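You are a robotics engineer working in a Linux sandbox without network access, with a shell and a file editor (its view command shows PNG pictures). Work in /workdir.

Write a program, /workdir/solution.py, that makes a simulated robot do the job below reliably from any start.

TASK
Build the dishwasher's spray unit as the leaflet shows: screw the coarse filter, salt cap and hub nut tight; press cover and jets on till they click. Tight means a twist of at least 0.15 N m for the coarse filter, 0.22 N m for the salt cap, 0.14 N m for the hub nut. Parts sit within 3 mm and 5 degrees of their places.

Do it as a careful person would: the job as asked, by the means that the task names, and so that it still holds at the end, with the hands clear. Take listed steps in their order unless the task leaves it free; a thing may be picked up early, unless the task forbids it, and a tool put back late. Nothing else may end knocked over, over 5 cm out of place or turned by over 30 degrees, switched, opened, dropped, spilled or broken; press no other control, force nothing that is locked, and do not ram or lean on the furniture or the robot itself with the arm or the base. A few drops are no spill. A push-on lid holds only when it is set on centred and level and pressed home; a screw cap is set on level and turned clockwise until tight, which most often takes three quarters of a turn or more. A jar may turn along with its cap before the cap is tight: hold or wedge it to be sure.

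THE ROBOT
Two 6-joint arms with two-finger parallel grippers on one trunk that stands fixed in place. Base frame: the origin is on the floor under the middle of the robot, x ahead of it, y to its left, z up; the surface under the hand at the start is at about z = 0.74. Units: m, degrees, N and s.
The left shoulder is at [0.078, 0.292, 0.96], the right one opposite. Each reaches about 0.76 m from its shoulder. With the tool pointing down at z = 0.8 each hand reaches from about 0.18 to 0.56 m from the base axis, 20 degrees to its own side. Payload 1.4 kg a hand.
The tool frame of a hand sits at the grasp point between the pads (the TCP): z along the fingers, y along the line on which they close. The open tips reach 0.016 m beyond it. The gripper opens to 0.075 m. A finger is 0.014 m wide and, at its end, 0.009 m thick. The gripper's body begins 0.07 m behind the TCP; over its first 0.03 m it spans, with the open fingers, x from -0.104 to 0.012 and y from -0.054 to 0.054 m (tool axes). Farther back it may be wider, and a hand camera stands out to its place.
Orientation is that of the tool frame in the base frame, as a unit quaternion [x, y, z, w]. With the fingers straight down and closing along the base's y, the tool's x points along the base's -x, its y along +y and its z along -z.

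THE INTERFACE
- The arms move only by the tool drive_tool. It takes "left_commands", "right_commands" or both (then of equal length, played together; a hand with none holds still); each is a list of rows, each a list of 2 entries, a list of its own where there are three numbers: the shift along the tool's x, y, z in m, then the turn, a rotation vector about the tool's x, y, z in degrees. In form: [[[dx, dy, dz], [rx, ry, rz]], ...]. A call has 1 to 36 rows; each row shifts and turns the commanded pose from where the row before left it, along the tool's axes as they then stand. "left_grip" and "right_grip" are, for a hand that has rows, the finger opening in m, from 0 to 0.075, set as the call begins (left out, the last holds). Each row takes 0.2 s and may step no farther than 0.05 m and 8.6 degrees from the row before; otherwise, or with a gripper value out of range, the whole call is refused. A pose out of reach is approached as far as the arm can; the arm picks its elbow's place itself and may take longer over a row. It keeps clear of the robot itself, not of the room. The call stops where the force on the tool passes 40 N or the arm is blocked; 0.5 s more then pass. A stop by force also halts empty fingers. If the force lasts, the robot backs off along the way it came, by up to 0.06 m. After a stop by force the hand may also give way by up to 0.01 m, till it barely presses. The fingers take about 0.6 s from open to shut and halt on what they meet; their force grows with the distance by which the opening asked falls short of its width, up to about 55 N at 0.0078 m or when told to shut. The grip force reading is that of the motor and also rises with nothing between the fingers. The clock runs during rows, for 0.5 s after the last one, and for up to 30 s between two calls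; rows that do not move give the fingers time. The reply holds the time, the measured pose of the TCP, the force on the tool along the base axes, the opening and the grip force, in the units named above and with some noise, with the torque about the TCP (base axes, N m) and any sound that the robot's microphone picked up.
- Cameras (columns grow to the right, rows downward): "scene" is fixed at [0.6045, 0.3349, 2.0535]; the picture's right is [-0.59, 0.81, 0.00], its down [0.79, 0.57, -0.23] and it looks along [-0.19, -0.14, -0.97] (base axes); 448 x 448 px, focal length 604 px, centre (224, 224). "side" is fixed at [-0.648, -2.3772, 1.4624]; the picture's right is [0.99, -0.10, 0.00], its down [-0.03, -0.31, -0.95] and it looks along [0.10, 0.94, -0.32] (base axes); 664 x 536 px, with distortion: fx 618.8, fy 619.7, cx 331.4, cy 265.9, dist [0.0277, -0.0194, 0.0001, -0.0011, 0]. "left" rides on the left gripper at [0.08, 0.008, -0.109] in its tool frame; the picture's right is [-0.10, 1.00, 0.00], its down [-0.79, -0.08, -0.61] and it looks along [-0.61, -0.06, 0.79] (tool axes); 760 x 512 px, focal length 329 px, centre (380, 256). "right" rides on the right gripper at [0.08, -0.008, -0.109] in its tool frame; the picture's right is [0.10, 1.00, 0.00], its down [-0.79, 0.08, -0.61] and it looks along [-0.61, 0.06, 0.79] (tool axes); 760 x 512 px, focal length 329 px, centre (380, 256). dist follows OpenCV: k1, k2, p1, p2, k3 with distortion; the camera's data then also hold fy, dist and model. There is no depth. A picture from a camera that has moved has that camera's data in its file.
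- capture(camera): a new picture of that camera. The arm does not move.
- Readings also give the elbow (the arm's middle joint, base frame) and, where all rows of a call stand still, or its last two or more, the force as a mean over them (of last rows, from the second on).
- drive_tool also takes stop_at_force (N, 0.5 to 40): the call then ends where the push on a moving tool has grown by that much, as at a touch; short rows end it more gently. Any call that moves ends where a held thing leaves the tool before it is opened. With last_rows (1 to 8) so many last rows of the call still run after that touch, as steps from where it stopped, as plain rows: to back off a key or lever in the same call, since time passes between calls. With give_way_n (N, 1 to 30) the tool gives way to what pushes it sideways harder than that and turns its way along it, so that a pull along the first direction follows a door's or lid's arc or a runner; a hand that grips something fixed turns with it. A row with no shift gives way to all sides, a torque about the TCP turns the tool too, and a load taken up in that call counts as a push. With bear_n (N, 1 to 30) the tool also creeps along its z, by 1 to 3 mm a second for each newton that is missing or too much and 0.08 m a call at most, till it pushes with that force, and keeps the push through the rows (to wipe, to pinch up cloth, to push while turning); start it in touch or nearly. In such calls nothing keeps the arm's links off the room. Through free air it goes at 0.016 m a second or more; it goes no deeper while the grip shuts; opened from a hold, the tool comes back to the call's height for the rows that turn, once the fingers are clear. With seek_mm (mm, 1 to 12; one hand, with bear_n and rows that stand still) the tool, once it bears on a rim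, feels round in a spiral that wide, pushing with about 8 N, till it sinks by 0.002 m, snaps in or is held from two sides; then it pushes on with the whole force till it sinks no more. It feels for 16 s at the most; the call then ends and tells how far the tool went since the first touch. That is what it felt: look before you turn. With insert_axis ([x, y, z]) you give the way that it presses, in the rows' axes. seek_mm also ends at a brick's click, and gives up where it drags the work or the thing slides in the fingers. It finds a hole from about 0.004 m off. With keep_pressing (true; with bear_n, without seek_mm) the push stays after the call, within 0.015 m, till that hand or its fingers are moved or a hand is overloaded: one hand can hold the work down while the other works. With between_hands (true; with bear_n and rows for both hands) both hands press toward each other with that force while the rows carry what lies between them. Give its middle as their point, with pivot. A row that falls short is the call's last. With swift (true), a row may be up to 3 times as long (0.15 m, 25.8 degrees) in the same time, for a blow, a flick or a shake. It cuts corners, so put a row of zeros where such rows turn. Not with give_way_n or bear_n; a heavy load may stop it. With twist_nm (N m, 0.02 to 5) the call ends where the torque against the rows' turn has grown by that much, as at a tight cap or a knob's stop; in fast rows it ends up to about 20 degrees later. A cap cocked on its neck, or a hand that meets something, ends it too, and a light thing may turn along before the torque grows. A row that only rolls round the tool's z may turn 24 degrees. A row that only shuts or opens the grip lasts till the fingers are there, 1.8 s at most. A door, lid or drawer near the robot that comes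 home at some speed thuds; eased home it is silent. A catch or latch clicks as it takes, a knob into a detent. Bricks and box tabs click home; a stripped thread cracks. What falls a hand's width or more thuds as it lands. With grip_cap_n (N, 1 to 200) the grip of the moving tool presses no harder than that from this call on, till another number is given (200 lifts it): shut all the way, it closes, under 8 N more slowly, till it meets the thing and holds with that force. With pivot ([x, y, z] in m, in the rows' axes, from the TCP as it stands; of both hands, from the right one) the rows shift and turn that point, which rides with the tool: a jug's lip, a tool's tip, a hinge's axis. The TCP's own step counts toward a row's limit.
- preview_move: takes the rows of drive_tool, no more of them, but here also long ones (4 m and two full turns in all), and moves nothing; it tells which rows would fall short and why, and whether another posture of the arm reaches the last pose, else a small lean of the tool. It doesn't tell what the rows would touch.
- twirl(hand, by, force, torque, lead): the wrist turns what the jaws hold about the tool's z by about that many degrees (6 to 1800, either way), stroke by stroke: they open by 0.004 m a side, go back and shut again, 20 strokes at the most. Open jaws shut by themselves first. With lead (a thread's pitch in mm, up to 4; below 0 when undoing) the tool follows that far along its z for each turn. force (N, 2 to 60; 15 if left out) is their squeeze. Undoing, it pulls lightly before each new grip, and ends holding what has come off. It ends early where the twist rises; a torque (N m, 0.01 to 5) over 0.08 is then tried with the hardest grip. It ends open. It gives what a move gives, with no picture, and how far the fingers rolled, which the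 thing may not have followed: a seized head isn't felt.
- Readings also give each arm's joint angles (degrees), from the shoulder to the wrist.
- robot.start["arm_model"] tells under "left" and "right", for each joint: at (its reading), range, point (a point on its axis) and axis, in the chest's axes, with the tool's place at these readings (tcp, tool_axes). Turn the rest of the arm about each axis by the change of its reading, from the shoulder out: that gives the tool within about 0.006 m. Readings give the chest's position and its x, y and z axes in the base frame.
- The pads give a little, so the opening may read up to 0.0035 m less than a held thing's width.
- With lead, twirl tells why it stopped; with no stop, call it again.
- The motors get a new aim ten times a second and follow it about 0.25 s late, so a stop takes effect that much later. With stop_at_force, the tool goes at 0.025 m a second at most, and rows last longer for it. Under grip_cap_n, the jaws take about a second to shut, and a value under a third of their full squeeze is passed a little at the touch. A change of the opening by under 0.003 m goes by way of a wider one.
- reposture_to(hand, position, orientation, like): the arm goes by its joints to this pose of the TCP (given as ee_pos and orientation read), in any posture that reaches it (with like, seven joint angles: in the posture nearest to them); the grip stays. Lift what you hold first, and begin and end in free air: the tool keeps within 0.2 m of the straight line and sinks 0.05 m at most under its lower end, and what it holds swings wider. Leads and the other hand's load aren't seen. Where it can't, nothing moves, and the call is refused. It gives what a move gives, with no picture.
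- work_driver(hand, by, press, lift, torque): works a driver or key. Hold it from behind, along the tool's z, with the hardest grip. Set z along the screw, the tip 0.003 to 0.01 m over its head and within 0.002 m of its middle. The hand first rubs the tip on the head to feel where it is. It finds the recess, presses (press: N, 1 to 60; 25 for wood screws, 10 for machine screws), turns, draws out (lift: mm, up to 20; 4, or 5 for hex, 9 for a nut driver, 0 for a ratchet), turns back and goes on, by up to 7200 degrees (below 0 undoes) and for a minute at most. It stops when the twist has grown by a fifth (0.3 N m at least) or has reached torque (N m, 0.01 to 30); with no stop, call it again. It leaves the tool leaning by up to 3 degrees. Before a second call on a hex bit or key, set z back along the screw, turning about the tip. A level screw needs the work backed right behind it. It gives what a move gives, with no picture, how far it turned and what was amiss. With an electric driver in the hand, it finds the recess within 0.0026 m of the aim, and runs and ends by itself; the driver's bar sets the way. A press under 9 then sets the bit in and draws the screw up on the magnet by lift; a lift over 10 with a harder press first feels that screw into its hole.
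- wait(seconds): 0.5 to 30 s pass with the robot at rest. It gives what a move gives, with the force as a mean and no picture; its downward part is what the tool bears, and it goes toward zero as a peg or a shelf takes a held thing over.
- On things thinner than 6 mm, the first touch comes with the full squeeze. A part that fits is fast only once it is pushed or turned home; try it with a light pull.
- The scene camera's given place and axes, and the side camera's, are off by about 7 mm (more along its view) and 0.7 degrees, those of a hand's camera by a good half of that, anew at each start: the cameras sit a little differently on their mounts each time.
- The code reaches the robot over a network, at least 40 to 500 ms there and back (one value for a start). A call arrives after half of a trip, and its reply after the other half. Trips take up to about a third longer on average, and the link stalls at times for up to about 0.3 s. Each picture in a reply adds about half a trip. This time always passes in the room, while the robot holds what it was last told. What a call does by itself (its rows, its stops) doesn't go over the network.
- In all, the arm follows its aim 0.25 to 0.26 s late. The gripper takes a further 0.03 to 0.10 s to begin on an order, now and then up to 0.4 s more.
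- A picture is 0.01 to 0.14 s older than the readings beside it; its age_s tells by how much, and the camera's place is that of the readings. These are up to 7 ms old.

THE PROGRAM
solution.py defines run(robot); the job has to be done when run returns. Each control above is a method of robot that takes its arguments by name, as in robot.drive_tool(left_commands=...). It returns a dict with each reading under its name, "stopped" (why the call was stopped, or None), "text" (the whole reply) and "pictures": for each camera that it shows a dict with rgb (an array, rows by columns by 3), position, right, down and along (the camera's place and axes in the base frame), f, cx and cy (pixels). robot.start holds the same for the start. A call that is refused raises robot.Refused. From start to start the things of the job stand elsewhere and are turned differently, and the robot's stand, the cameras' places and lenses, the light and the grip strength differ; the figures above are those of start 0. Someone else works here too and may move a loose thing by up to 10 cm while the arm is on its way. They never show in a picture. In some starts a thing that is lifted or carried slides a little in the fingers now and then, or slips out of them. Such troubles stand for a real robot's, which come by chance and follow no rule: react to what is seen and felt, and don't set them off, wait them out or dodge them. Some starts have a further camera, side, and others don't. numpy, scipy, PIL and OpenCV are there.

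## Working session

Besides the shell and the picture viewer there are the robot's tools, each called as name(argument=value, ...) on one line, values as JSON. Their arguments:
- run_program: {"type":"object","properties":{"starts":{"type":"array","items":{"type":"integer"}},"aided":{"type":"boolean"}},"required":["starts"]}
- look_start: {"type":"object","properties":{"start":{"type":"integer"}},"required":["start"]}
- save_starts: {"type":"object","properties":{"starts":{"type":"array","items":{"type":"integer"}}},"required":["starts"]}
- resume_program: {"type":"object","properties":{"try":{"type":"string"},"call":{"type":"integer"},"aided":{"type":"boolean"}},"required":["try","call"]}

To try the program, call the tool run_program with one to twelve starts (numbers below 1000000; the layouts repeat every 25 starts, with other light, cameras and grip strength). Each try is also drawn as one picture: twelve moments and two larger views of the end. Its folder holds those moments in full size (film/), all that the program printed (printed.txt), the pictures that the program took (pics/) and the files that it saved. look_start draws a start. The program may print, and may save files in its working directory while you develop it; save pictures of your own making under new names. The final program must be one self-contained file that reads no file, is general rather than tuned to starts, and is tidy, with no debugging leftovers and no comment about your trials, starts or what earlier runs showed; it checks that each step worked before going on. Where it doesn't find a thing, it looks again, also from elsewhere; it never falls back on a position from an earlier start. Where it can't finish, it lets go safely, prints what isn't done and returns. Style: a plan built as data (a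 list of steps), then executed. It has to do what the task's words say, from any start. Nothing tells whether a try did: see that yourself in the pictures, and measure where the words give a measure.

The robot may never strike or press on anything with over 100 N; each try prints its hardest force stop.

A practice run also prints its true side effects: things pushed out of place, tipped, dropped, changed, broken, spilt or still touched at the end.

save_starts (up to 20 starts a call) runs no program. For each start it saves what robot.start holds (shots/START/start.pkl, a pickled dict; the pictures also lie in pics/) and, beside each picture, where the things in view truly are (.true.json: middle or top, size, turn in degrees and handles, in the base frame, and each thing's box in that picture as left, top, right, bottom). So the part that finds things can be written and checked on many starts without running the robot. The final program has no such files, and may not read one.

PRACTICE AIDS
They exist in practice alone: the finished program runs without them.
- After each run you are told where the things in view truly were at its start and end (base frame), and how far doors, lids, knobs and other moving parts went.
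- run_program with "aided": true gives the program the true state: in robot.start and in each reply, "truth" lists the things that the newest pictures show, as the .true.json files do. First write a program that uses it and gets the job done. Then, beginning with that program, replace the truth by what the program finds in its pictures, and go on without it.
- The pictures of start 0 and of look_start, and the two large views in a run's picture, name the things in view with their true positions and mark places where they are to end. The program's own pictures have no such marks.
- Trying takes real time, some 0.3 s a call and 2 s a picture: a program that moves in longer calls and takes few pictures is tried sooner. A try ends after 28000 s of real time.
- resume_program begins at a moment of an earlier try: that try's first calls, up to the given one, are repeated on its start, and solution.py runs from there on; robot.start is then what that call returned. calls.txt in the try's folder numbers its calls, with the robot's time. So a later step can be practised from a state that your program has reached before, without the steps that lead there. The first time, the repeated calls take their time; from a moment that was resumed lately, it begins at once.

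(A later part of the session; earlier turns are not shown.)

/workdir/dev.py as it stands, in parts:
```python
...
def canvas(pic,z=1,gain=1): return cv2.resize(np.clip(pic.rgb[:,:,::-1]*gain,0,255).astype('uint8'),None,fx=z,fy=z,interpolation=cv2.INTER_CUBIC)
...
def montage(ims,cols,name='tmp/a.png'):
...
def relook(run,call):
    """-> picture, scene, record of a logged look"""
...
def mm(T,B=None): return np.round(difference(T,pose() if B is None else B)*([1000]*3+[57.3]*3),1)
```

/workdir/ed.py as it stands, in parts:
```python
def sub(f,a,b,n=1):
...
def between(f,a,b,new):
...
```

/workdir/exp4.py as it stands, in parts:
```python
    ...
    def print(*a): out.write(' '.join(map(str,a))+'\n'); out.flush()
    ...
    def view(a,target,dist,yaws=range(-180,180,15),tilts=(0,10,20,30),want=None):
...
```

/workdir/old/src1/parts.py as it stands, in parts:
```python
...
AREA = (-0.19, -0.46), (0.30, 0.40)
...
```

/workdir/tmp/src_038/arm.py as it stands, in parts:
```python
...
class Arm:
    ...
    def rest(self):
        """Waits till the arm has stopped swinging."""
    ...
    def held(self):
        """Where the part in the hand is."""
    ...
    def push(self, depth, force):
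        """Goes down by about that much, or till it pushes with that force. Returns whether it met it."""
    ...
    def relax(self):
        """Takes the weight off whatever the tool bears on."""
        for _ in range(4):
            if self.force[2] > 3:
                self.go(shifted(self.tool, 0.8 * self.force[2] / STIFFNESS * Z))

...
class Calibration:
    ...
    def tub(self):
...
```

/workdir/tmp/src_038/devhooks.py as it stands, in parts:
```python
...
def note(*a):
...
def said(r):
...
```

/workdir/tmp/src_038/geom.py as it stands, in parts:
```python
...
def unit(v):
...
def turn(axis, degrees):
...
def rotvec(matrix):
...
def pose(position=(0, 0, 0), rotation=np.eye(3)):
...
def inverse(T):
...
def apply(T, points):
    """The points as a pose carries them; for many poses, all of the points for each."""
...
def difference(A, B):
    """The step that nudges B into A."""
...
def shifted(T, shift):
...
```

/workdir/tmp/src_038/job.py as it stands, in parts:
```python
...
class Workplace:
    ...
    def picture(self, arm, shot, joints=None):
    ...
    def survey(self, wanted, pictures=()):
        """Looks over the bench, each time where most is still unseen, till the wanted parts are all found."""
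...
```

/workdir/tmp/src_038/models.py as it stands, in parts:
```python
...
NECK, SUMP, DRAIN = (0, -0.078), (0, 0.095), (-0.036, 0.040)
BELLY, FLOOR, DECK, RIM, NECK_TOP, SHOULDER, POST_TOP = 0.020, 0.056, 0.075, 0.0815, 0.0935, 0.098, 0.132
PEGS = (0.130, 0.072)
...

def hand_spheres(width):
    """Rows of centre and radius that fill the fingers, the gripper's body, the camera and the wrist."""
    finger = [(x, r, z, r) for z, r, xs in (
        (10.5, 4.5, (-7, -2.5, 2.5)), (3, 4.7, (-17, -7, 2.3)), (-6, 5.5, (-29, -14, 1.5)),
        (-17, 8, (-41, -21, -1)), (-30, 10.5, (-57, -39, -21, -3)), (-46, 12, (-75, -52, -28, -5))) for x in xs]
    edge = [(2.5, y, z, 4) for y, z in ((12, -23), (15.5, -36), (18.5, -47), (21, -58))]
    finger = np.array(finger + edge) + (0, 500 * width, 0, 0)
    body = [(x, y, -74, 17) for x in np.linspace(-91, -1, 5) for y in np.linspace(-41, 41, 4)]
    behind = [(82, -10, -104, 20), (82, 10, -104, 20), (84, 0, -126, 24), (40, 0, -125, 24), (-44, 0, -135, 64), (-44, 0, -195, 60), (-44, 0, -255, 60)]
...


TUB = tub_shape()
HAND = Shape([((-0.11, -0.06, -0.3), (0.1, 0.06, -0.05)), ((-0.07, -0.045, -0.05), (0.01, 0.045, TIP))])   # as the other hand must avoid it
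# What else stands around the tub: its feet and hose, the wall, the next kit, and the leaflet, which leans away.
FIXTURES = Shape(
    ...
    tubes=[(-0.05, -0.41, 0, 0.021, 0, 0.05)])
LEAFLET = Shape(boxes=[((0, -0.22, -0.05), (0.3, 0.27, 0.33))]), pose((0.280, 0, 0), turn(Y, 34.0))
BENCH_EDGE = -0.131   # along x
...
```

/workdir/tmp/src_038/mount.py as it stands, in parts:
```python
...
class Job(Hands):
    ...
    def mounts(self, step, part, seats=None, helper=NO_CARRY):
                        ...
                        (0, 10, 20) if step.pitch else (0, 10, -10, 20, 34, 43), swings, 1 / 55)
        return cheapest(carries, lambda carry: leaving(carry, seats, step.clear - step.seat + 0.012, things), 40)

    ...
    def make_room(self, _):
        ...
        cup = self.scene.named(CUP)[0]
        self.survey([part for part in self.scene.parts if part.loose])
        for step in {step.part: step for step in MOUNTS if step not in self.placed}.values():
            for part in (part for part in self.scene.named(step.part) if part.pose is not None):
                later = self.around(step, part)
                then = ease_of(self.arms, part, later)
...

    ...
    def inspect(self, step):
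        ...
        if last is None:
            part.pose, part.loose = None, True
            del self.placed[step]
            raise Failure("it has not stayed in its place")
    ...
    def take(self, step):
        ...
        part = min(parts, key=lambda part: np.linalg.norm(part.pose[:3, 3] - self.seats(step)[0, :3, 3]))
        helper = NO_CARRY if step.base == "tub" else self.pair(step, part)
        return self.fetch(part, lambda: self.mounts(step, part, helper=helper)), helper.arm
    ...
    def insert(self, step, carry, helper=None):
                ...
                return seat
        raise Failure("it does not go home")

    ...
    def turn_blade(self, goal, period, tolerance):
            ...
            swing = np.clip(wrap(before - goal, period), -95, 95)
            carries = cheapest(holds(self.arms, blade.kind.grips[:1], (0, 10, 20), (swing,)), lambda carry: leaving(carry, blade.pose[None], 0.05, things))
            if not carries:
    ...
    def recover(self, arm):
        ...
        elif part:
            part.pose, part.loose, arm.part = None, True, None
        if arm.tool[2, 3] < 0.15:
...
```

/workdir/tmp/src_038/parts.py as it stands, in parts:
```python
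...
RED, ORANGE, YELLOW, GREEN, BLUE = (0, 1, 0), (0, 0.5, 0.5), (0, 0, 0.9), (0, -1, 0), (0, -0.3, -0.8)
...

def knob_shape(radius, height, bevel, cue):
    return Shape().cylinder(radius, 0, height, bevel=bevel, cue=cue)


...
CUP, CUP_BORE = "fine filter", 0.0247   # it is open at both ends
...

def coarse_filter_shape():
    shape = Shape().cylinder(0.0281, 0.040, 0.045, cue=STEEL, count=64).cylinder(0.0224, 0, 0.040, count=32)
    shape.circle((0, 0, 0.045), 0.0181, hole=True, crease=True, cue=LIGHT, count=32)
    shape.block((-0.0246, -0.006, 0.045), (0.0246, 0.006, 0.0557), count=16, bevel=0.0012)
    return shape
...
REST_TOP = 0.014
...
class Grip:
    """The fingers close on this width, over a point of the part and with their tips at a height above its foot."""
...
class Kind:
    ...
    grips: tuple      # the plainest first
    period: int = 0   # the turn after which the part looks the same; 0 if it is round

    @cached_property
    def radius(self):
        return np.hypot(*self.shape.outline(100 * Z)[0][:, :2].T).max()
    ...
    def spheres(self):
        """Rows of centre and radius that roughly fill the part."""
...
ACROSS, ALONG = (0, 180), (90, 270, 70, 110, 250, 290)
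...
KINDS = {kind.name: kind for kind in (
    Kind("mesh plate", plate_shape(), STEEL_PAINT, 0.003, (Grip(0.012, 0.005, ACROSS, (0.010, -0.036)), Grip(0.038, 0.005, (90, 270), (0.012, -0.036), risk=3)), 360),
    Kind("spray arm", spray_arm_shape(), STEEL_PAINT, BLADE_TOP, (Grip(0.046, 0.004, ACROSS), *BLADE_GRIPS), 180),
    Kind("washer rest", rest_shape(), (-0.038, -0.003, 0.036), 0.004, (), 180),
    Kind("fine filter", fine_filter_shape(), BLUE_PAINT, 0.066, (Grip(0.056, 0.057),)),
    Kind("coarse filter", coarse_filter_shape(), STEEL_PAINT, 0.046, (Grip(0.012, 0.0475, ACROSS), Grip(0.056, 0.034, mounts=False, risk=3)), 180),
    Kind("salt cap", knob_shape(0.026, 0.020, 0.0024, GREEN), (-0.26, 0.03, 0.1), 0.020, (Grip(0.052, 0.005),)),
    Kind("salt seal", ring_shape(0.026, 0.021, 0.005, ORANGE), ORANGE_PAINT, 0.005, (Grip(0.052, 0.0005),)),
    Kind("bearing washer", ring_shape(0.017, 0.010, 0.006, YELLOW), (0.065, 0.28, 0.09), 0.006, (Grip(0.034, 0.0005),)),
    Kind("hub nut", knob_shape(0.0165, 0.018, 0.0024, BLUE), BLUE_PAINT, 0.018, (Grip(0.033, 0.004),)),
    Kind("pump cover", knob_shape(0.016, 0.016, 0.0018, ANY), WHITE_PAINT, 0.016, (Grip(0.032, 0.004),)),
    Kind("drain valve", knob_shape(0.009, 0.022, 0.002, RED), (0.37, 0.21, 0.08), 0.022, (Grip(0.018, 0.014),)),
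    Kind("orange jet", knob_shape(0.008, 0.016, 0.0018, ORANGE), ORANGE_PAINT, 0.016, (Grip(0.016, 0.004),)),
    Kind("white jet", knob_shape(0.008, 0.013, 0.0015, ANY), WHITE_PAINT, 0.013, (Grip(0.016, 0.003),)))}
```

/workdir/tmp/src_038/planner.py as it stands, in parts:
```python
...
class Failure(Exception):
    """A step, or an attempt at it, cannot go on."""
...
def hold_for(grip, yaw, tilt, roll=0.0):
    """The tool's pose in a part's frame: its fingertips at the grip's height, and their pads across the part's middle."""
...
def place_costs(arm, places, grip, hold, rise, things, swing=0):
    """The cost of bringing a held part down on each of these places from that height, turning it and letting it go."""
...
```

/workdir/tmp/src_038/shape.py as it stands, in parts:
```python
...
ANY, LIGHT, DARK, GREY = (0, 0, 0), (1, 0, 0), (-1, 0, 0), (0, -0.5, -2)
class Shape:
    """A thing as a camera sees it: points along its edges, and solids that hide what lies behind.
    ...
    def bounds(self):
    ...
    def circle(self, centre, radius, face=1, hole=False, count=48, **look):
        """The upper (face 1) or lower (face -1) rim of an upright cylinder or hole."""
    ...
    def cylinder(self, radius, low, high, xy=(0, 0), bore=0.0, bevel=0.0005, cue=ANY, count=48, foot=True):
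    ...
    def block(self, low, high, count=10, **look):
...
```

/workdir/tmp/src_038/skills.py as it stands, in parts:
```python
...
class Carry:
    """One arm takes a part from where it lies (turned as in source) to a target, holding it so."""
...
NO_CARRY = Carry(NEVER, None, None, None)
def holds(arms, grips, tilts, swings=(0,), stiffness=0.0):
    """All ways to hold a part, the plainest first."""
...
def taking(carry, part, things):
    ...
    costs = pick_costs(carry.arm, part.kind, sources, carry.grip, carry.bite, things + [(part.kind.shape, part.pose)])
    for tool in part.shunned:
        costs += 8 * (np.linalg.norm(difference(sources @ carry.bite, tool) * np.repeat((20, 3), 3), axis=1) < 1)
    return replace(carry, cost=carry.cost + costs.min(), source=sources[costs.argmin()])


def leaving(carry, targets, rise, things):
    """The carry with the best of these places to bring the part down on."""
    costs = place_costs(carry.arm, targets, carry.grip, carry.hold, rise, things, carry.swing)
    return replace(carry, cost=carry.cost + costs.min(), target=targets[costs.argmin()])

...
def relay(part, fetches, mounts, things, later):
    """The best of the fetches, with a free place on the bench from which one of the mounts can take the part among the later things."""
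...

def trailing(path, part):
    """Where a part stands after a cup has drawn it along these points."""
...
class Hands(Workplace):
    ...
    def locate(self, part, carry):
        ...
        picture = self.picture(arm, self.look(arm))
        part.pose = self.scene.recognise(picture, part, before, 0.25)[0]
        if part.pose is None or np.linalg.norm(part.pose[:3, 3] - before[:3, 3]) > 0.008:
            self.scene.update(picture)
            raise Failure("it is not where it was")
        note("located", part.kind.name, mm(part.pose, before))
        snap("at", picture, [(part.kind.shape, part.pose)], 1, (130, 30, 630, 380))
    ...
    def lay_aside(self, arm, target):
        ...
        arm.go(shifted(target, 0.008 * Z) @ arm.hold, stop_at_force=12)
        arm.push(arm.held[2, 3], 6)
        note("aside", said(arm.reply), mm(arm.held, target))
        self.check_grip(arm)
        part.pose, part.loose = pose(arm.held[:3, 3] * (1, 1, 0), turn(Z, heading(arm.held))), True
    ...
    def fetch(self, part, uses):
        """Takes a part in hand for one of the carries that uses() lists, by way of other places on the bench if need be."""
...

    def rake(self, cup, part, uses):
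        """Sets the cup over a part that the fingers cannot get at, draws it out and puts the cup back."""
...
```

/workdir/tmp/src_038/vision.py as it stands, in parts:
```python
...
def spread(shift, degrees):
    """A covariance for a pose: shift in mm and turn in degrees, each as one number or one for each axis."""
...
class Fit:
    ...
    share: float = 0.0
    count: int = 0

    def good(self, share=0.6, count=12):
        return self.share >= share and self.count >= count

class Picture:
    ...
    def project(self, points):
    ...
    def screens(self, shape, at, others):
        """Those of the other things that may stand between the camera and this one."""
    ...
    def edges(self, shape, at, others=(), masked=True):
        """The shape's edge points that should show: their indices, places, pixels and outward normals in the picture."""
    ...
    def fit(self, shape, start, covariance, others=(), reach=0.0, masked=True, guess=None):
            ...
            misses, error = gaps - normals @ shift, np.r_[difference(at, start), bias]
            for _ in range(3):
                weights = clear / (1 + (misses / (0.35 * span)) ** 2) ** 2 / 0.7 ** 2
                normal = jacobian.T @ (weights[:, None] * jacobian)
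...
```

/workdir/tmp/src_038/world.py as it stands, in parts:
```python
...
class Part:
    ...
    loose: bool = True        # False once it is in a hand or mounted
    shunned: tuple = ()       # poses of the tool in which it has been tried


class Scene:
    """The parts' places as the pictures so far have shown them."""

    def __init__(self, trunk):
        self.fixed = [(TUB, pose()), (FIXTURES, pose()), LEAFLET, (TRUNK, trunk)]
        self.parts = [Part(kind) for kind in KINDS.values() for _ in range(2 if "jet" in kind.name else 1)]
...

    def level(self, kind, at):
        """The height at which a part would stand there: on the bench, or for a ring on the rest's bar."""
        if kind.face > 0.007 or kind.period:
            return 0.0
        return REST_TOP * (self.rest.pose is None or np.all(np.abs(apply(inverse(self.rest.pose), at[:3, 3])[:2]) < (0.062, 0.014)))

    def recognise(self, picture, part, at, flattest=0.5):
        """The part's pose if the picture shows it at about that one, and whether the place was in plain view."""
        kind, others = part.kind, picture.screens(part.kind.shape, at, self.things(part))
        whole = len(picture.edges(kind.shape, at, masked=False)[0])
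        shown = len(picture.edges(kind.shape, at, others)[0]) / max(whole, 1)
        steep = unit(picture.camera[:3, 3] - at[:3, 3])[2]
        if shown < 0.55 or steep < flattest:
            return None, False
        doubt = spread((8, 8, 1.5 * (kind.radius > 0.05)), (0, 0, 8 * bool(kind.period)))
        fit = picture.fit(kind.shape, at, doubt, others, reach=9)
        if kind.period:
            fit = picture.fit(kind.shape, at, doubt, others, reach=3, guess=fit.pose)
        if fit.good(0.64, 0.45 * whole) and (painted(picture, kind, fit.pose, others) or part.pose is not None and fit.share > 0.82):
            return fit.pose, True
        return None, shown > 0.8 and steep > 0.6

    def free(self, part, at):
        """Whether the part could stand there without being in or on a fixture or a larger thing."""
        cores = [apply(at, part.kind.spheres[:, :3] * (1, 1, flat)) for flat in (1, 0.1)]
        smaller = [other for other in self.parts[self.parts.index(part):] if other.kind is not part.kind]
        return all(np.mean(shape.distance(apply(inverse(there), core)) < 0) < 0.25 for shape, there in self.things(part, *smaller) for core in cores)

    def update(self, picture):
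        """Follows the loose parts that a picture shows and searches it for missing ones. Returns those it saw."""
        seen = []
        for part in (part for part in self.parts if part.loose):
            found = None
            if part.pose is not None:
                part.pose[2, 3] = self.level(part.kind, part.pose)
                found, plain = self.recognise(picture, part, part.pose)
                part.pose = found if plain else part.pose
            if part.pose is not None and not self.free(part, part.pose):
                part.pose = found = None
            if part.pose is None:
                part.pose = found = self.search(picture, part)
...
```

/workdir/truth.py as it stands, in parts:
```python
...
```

View /workdir/tmp/a.png

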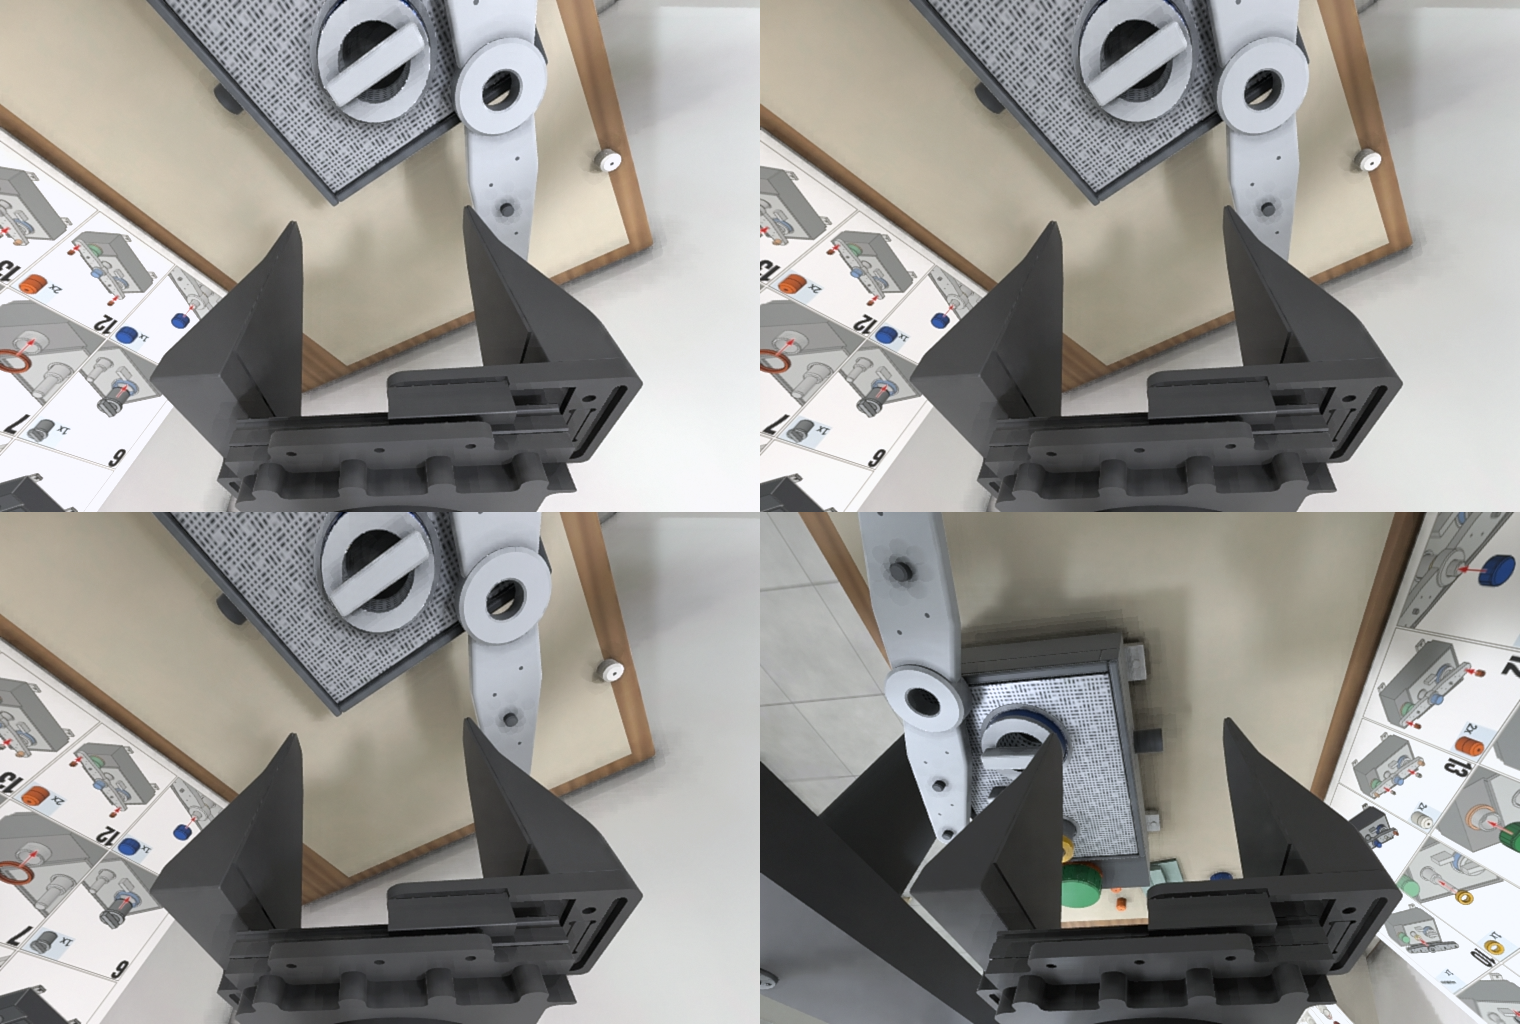

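```bash
cd /workdir; cat > an62.py <<'E'
from dev import *
ims=[]
for c in (607,632,653,711):
    p,S,d=relook('038_start147',c); im=canvas(p); print(c,mm(d['tool']))
    for x in np.arange(0.2,0.41,0.05):
        for y in np.arange(-0.55,-0.2,0.05):
            u=p.project(np.array([x,y,0.0])); cv2.circle(im,tuple(np.int32(u)),2,(0,0,255),-1); cv2.putText(im,'%d,%d'%(round(x*100),round(y*100)),tuple(np.int32(u)),0,.35,(0,255,255),1)
    ims.append(im)
montage(ims,2)
E
python3 an62.py
```

```text
607 [ 234.5 -334.6   90.5    9.4  179.6   -0.2]
632 [ 281.2 -367.6   94.3    9.7  179.5   -0.5]
653 [ 150.  -138.6  171.3 -173.7   45.6   -0.5]
711 [ 278.8 -367.7   89.7  -64.6  167.8   -0.4]
```

View /workdir/tmp/a.png

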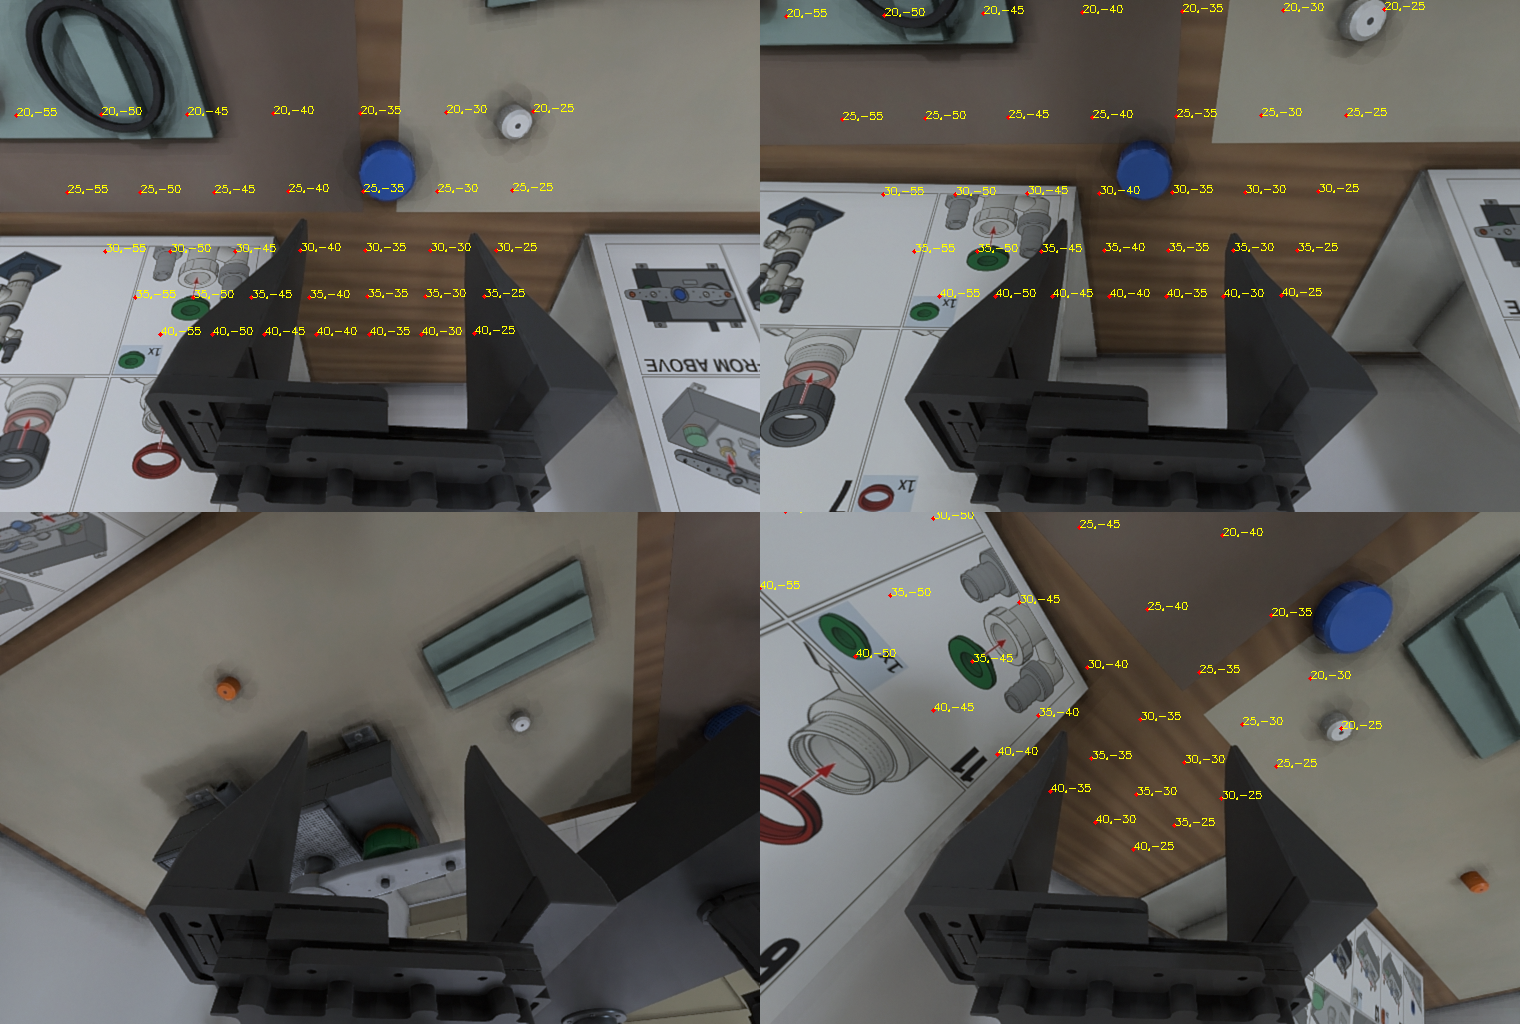

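```bash
cd /workdir; cp -r src tmp/src_039; cat > tmp/e.py <<'E'
from ed import *
between('models','def hand_spheres','    body = ','''def hand_spheres(width):
    """Rows of centre and radius that fill the stepped fingers, the gripper's body, the camera and the wrist."""
    finger = np.array([(x, y, z, r) for y, z, r, xs in (
        (4.7, 11.5, 4.5, (-2.8, 3.2)), (5, 1, 4.8, (-27, -18, -8, 3)),
        (7, -17, 5, (-45,)), (15, -17, 5, (-45, -29, -13, 3.5)),
        (11, -39, 7, (-73,)), (20.5, -39, 7, (-73, -54, -35, -15, 4.5)),
        (12, -55, 8, (-88,)), (20, -55, 8, (-88, 3.5))) for x in xs]) + (0, 500 * width, 0, 0)
''')
sub('models','and the leaflet, which leans away','and the leaflets, which lean away')
sub('models','LEAFLET = Shape(boxes=[((0, -0.22, -0.05), (0.3, 0.27, 0.33))])','LEAFLETS = Shape(boxes=[((0, -0.22, -0.05), (0.3, 0.27, 0.33)), ((0, -0.9, -0.05), (0.3, -0.40, 0.33))])')
sub('vision','LEAFLET,','LEAFLETS,')
open('src/shape.py','a').write('''

class Toppled(Shape):
    """A shape in another posture."""

    def __init__(self, shape, stance):
        super().__init__([np.sort(apply(stance, shape.bounds), 0)])
        directions = shape.edges[:, 3:12].reshape(-1, 3) @ stance[:3, :3].T
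        self.edges = np.c_[apply(stance, shape.edges[:, :3]), directions.reshape(-1, 9), shape.edges[:, 12:]]
        self.upright, self.back = shape, inverse(stance)

    def hides(self, eye, points, margin=0.0):
        return self.upright.hides(apply(self.back, eye), apply(self.back, points), margin)

    def distance(self, points):
        return self.upright.distance(apply(self.back, points))
''')
sub('parts','''def knob_shape(radius, height, bevel, cue):
    return Shape().cylinder(radius, 0, height, bevel=bevel, cue=cue)
''','''def knob_shape(radius, height, bevel, cue, socket):
    shape = Shape().cylinder(radius, 0, height, bevel=bevel, cue=cue)
    shape.circle((0, 0, 0), socket, face=-1, hole=True, crease=True, cue=LIGHT, count=32)
    return shape
''')
sub('parts','0.0024, GREEN)','0.0024, GREEN, 0.021)')
sub('parts','0.0024, BLUE)','0.0024, BLUE, 0.0095)')
sub('parts','0.0018, ANY)','0.0018, ANY, 0.012)')
sub('parts','0.002, RED)','0.002, RED, 0.005)')
sub('parts','0.0018, ORANGE)','0.0018, ORANGE, 0.0048)')
sub('parts','0.0015, ANY)','0.0015, ANY, 0.0048)')
sub('parts','''def coarse_filter_shape():''','''def coarse_filter_shape(handle=True):''')
sub('parts','''    shape.block((-0.0246, -0.006, 0.045), (0.0246, 0.006, 0.0557), count=16, bevel=0.0012)''','''    shape.block((-0.0246, -0.006, 0.045), (0.0246, 0.006, 0.0557), count=16 * handle, bevel=0.0012)''')
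sub('parts','''0 if it is round

''','''0 if it is round
    tipped: int = 0   # the degrees by which it has fallen over toward its x

''')
open('src/parts.py','a').write('''


def stance(kind, degrees):
    """The pose of a part that rests on the bench tipped that far toward x, with its middle over the origin."""
    at = pose(rotation=turn(Y, float(degrees))) @ pose(-kind.shape.bounds[1, 2] / 2 * Z)
    rims = kind.shape.edges[kind.shape.edges[:, 6:9].any(1)]
    return shifted(at, -np.min(apply(at, rims[:, :3])[:, 2] - rims[:, 12]) * Z)


def fallen(kind, degrees, shape=None, paint=None):
    """A round part as it is seen and gripped on its side or on its head."""
    at, plain, height = stance(kind, degrees), kind.grips[-1], kind.shape.bounds[1, 2]
    lying = degrees < 180
    x, _, z = apply(at, (min(plain.height + 0.008, height - 0.007) if lying else height / 2) * Z)
    grip = Grip(plain.width, max(0.001, z - 0.008), ACROSS * lying, (float(x), 0))
    return Kind(kind.name, Toppled(shape or kind.shape, at), paint or kind.paint, 1.5 * z if lying else height, (grip,), 360 * lying, degrees)


# How each part can come to rest: upright, on its side and on its head.
POSTURES = {name: [kind] for name, kind in KINDS.items()}
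POSTURES["coarse filter"].append(fallen(KINDS["coarse filter"], 82, coarse_filter_shape(handle=False)))
POSTURES[CUP] += [fallen(KINDS[CUP], 90, paint=(-0.06, -0.15, 0.13)), fallen(KINDS[CUP], 180)]
for knob in "salt cap", "hub nut", "pump cover", "drain valve", "orange jet", "white jet":
    POSTURES[knob] += [fallen(KINDS[knob], 90), fallen(KINDS[knob], 180)]


def end_over_end(kind, at):
    """The posture and the pose with the same outline but the ends swapped."""
    postures = POSTURES[kind.name]
    if len(postures) > 1 and kind is postures[1]:
        return kind, at @ pose(rotation=turn(Z, 180.0))
    return postures[2 - postures.index(kind)] if len(postures) > 2 else kind, at
''')
sub('vision','''    count: int = 0

''','''    count: int = 0
    kind: Kind = None   # the posture in which a part was fitted

''')
sub('vision','''    shunned: tuple''','''    upset: bool = False       # True once it may have fallen
    shunned: tuple''')
between('vision','    def level(self',None,'''    def level(self, kind, at):
        """The height at which a part would stand there: on the bench, in or on the tub, or for a ring on the rest's bar."""
        if TUB.hides(100 * Z, at[None, :3, 3] * (1, 1, 0))[0]:
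            sinks = at[1, 3] > -0.045 and kind.radius < 0.05 and self.named("mesh plate")[0].loose
            return FLOOR if sinks else PLATE_TOP
        if kind.face > 0.007 or kind.period:
            return 0.0
        return REST_TOP * (self.rest.pose is None or np.all(np.abs(apply(inverse(self.rest.pose), at[:3, 3])[:2]) < (0.062, 0.014)))

    def recognise(self, picture, part, kind, at, flattest=0.5):
        """The fit if the picture shows the part in about that posture and pose, and whether the place was in plain view."""
        others = picture.screens(kind.shape, at, self.things(part))
        whole = len(picture.edges(kind.shape, at, masked=False)[0])
        shown = len(picture.edges(kind.shape, at, others)[0]) / max(whole, 1)
        steep = unit(picture.camera[:3, 3] - at[:3, 3])[2]
        if shown < 0.55 or steep < flattest:
            return None, False
        doubt = spread((8, 8, 1.5 * (kind.radius > 0.05)), (0, 0, 8 * bool(kind.period)))
        fit = replace(picture.fit(kind.shape, at, doubt, others, reach=9), kind=kind)
        if kind.period:
            fit = replace(picture.fit(kind.shape, at, doubt, others, reach=3, guess=fit.pose), kind=kind)
        if part.upset:
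            twin, there = end_over_end(kind, fit.pose)
            other = replace(picture.fit(twin.shape, there, doubt, others, reach=3), kind=twin)
            fit = other if other.count * other.share ** 2 > 1.15 * fit.count * fit.share ** 2 else fit
        if fit.good(0.64, 0.45 * whole) and (painted(picture, kind, fit.pose, others) or part.pose is not None and fit.share > 0.82):
            return fit, True
        return None, shown > 0.8 and steep > 0.6

    def free(self, part, kind, at):
        """Whether the part could stand there without being in or on a fixture or a larger thing."""
        cores = [apply(at, kind.spheres[:, :3] * (1, 1, flat)) for flat in (1, 0.1)]
        smaller = [other for other in self.parts[self.parts.index(part):] if other.kind.name != kind.name and other.loose]
        return all(np.mean(shape.distance(apply(inverse(there), core)) < 0) < 0.25 for shape, there in self.things(part, *smaller) for core in cores)

    def update(self, picture):
        """Follows the loose parts that a picture shows and searches it for missing ones."""
        for part in (part for part in self.parts if part.loose):
            if part.pose is not None:
                part.pose[2, 3] = self.level(part.kind, part.pose)
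                fit, plain = self.recognise(picture, part, part.kind, part.pose)
                if plain:
                    self.place(part, fit)
            if part.pose is None or not self.free(part, part.kind, part.pose):
                part.pose = None
                self.place(part, max(self.search(picture, part), key=lambda fit: fit.share, default=None))

    def place(self, part, fit):
        """Notes a part as a fit has it, or as missing."""
        part.kind, part.pose = (fit.kind, fit.pose) if fit else (part.kind, None)
        if fit:
            part.pose[2, 3] = self.level(part.kind, part.pose)

    def search(self, picture, part):
        """The fits of a missing part in a picture. One that may have fallen is also sought on its side and on the tub."""
        upright = KINDS[part.kind.name]
        levels = {self.level(upright, self.rest.pose), 0.0} if self.rest.pose is not None else {self.level(upright, pose(X))}
        if part.upset:
            levels |= {self.level(upright, pose((*xy, 0))) for xy in (NECK, SUMP)}
        for kind, level in product(POSTURES[upright.name][:1 + part.upset], levels):
            for at in candidates(picture, kind, level, AREA, self.fixed[:1]):
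                if self.level(kind, at) == level and self.free(part, kind, at):
                    fit = self.recognise(picture, part, kind, at)[0]
                    if fit and self.free(part, fit.kind, fit.pose):
                        yield fit
                        break
''')
sub('models','POST_TOP = 0.020, 0.056, 0.075, 0.0815,','POST_TOP = 0.020, 0.056, 0.075, 0.078, 0.0815,')
sub('models','DECK, RIM, NECK_TOP','DECK, PLATE_TOP, RIM, NECK_TOP')
sub('skills','''        part.pose = self.scene.recognise(picture, part, before, 0.25)[0]
        if part.pose is None or np.linalg.norm(part.pose[:3, 3] - before[:3, 3]) > 0.008:
            self.scene.update(picture)
            raise Failure("it is not where it was")
''','''        fit = self.scene.recognise(picture, part, part.kind, before, 0.25)[0]
        if not fit or fit.kind is not part.kind or np.linalg.norm(difference(fit.pose, before) * (1, 1, 1, 0, 0, 0.008)) > 0.008:
            self.scene.place(part, fit)
            part.upset = True
            self.scene.update(picture)
            raise Failure("it is not where it was")
        part.pose = fit.pose
''')
sub('skills','''        arm.push(arm.held[2, 3], 6)
        note("aside", said(arm.reply), mm(arm.held, target))
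''','''        for force in 6, 9, 12:
            if arm.held[2, 3] > target[2, 3] + 0.0012:
                arm.push(arm.held[2, 3] - target[2, 3], force)
                note("aside", said(arm.reply), mm(arm.held, target))
''')
sub('skills','''    def rake(self''','''    def stand_up(self, part):
        """Sets a fallen part on its foot again, a quarter turn at a time."""
        while part.kind.tipped:
            after, lean = raised(part.kind)
            carry = self.fetch(part, lambda: rightings(self.arms, part, self.scene.things(part)))
            self.lay_aside(carry.arm, carry.target)
            part.kind, part.pose = after, carry.target @ inverse(lean)

    def rake(self''')
sub('planner','''def trailing(''','''def raised(kind):
    """A fallen part's next posture toward upright, and its pose in that one's frame from which it sinks into it by itself."""
    upright, after = KINDS[kind.name], POSTURES[kind.name][POSTURES[kind.name].index(kind) - 1]
    length, _, height = np.ptp(after.shape.bounds, axis=0)
    return after, stance(upright, after.tipped + min(0.4 * np.degrees(np.arctan2(length, height)), 20)) @ inverse(stance(upright, kind.tipped))


def rightings(arms, part, things):
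    """The ways to take a fallen part with the hand leaning one way, and set it down raised with the hand leaning the other."""
    (after, lean), grip, found = raised(part.kind), part.kind.grips[0], []
    angle = np.degrees(np.linalg.norm(rotvec(lean[:3, :3])))
    for arm, camera in product(arms, (46, 40, 34)):
        for hold in hold_for(grip, 180, camera), hold_for(grip, 0, camera - angle):
            carry = relay(Part(after), [Carry(0, arm, grip, lean @ hold)], holds(arms, after.grips[:1], (0,)), things, things)
            if carry.arm:
                found.append(replace(carry, hold=hold, bite=hold, target=carry.target @ lean))
    return sorted(found, key=lambda carry: carry.cost)


def trailing(''')
sub('planner','''    for tool in part.shunned:
        costs += 8 * (np.linalg.norm(difference(sources @ carry.bite, tool) * np.repeat((20, 3), 3), axis=1) < 1)
''','''    costs += part.shuns(sources @ carry.bite)
''')
sub('planner','''def leaving(carry, targets, rise, things):
    """The carry with the best of these places to bring the part down on."""
    costs = place_costs(carry.arm, targets, carry.grip, carry.hold, rise, things, carry.swing)
''','''def leaving(carry, part, targets, rise, things):
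    """The carry with the best of these places to bring the part down on."""
    costs = place_costs(carry.arm, targets, carry.grip, carry.hold, rise, things, carry.swing) + part.shuns(targets @ carry.hold)
''')
sub('vision','''in which it has been tried
''','''in which it has been tried

    def shuns(self, tools):
        """The extra cost of tool poses that are near those."""
        return sum(8 * (np.linalg.norm(difference(tools, tool) * np.repeat((20, 3), 3), axis=1) < 1) for tool in self.shunned)
''')
sub('mount','leaving(carry, seats,','leaving(carry, part, seats,')
sub('mount','leaving(carry, blade.pose[None]','leaving(carry, blade, blade.pose[None]')
sub('mount','''        raise Failure("it does not go home")''','''        arm.part.upset = True
        arm.part.shunned += (seat @ carry.hold,)
        raise Failure("it does not go home")''')
sub('mount','''        for _ in range(4):
            depth =''','''        for _ in range(3):
            depth =''')
sub('mount','''            part.pose, part.loose = None, True
            del self''','''            part.pose, part.loose, part.upset = None, True, True
            del self''')
sub('mount','part.pose, part.loose, arm.part = None, True, None','part.pose, part.loose, part.upset, arm.part = None, True, True, None')
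sub('mount','''        helper = NO_CARRY if step.base''','''        self.stand_up(part)
        helper = NO_CARRY if step.base''')
sub('mount','''        self.survey([part for part in self.scene.parts if part.loose])
        for step''','''        self.survey([part for part in self.scene.parts if part.loose])
        for part in (part for part in self.scene.parts if part.pose is not None):
            self.stand_up(part)
        for step''')
E
python3 tmp/e.py; cat vt.py; grep -n "update\|recognise" *.py | grep -v "^an\|^exp\|solution"; cat > an63.py <<'E'
from dev import *
for n,ps in POSTURES.items():
    for k in ps[1:]: print(n,k.tipped,np.round(k.shape.bounds*1000,1).tolist(),round(k.face,4),round(k.radius,4),k.grips[0], mm(raised(k)[1]), len(k.spheres))
E
python3 an63.py
```

```text
# survey regression: vt.py run...
from wp import *
import re
for run in sys.argv[1:]:
    run=os.path.basename(run); s=int(run.split('start')[1]); tub,parts=layout(s%25)
    first=int(re.search(r'\[(\d+) \d+s\] =====',open(f'runs/{run}/notes.txt').read()).group(1))
    L=[c for c in looks(run) if c<=first][2:]; S=None; t=time.process_time(); out=[]
    last=pickle.load(open(f'runs/{run}/look_{L[-1]:04d}.pkl','rb'))
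    if tub is None: tub=last['tub']
    S=Scene(inverse(last['tub'])); true=[(n,inverse(tub)@T) for n,T in parts]
    for c in L:
        pic,_,d=relook(run,c)
        for p in S.update(pic):
            e=min([np.linalg.norm((p.pose-T)[:2,3]) for n,T in true if n==p.kind.name] or [9])
            if e>.02: out.append('%d:%s%s'%(c,p.kind.name,mm(p.pose)[:2]))
    print(run,len(L),'%.0fs'%(time.process_time()-t),'missing',[p.kind.name for p in S.parts if p.pose is None],'false',out,flush=True)
ba1.py:90:    g,C=pickle.load(open('tmp/ba1.pkl','rb')); G.update({k:v for k,v in g.items() if k in G})
vt.py:13:        for p in S.update(pic):Traceback (most recent call last):
  File "/workdir/tmp/e.py", line 12, in <module>
    sub('vision','LEAFLET,','LEAFLETS,')
    ~~~^^^^^^^^^^^^^^^^^^^^^^^^^^^^^^^^^
  File "/workdir/ed.py", line 3, in sub
    s=open(f).read(); assert a in s,(f,a); open(f,'w').write(s.replace(a,b) if n==0 else s.replace(a,b,n))
                             ^^^^^^
AssertionError: ('src/vision.py', 'LEAFLET,')
Traceback (most recent call last):
  File "/workdir/an63.py", line 2, in <module>
    for n,ps in POSTURES.items():
                ^^^^^^^^
NameError: name 'POSTURES' is not defined. Did you mean: 'FIXTURES'?
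```

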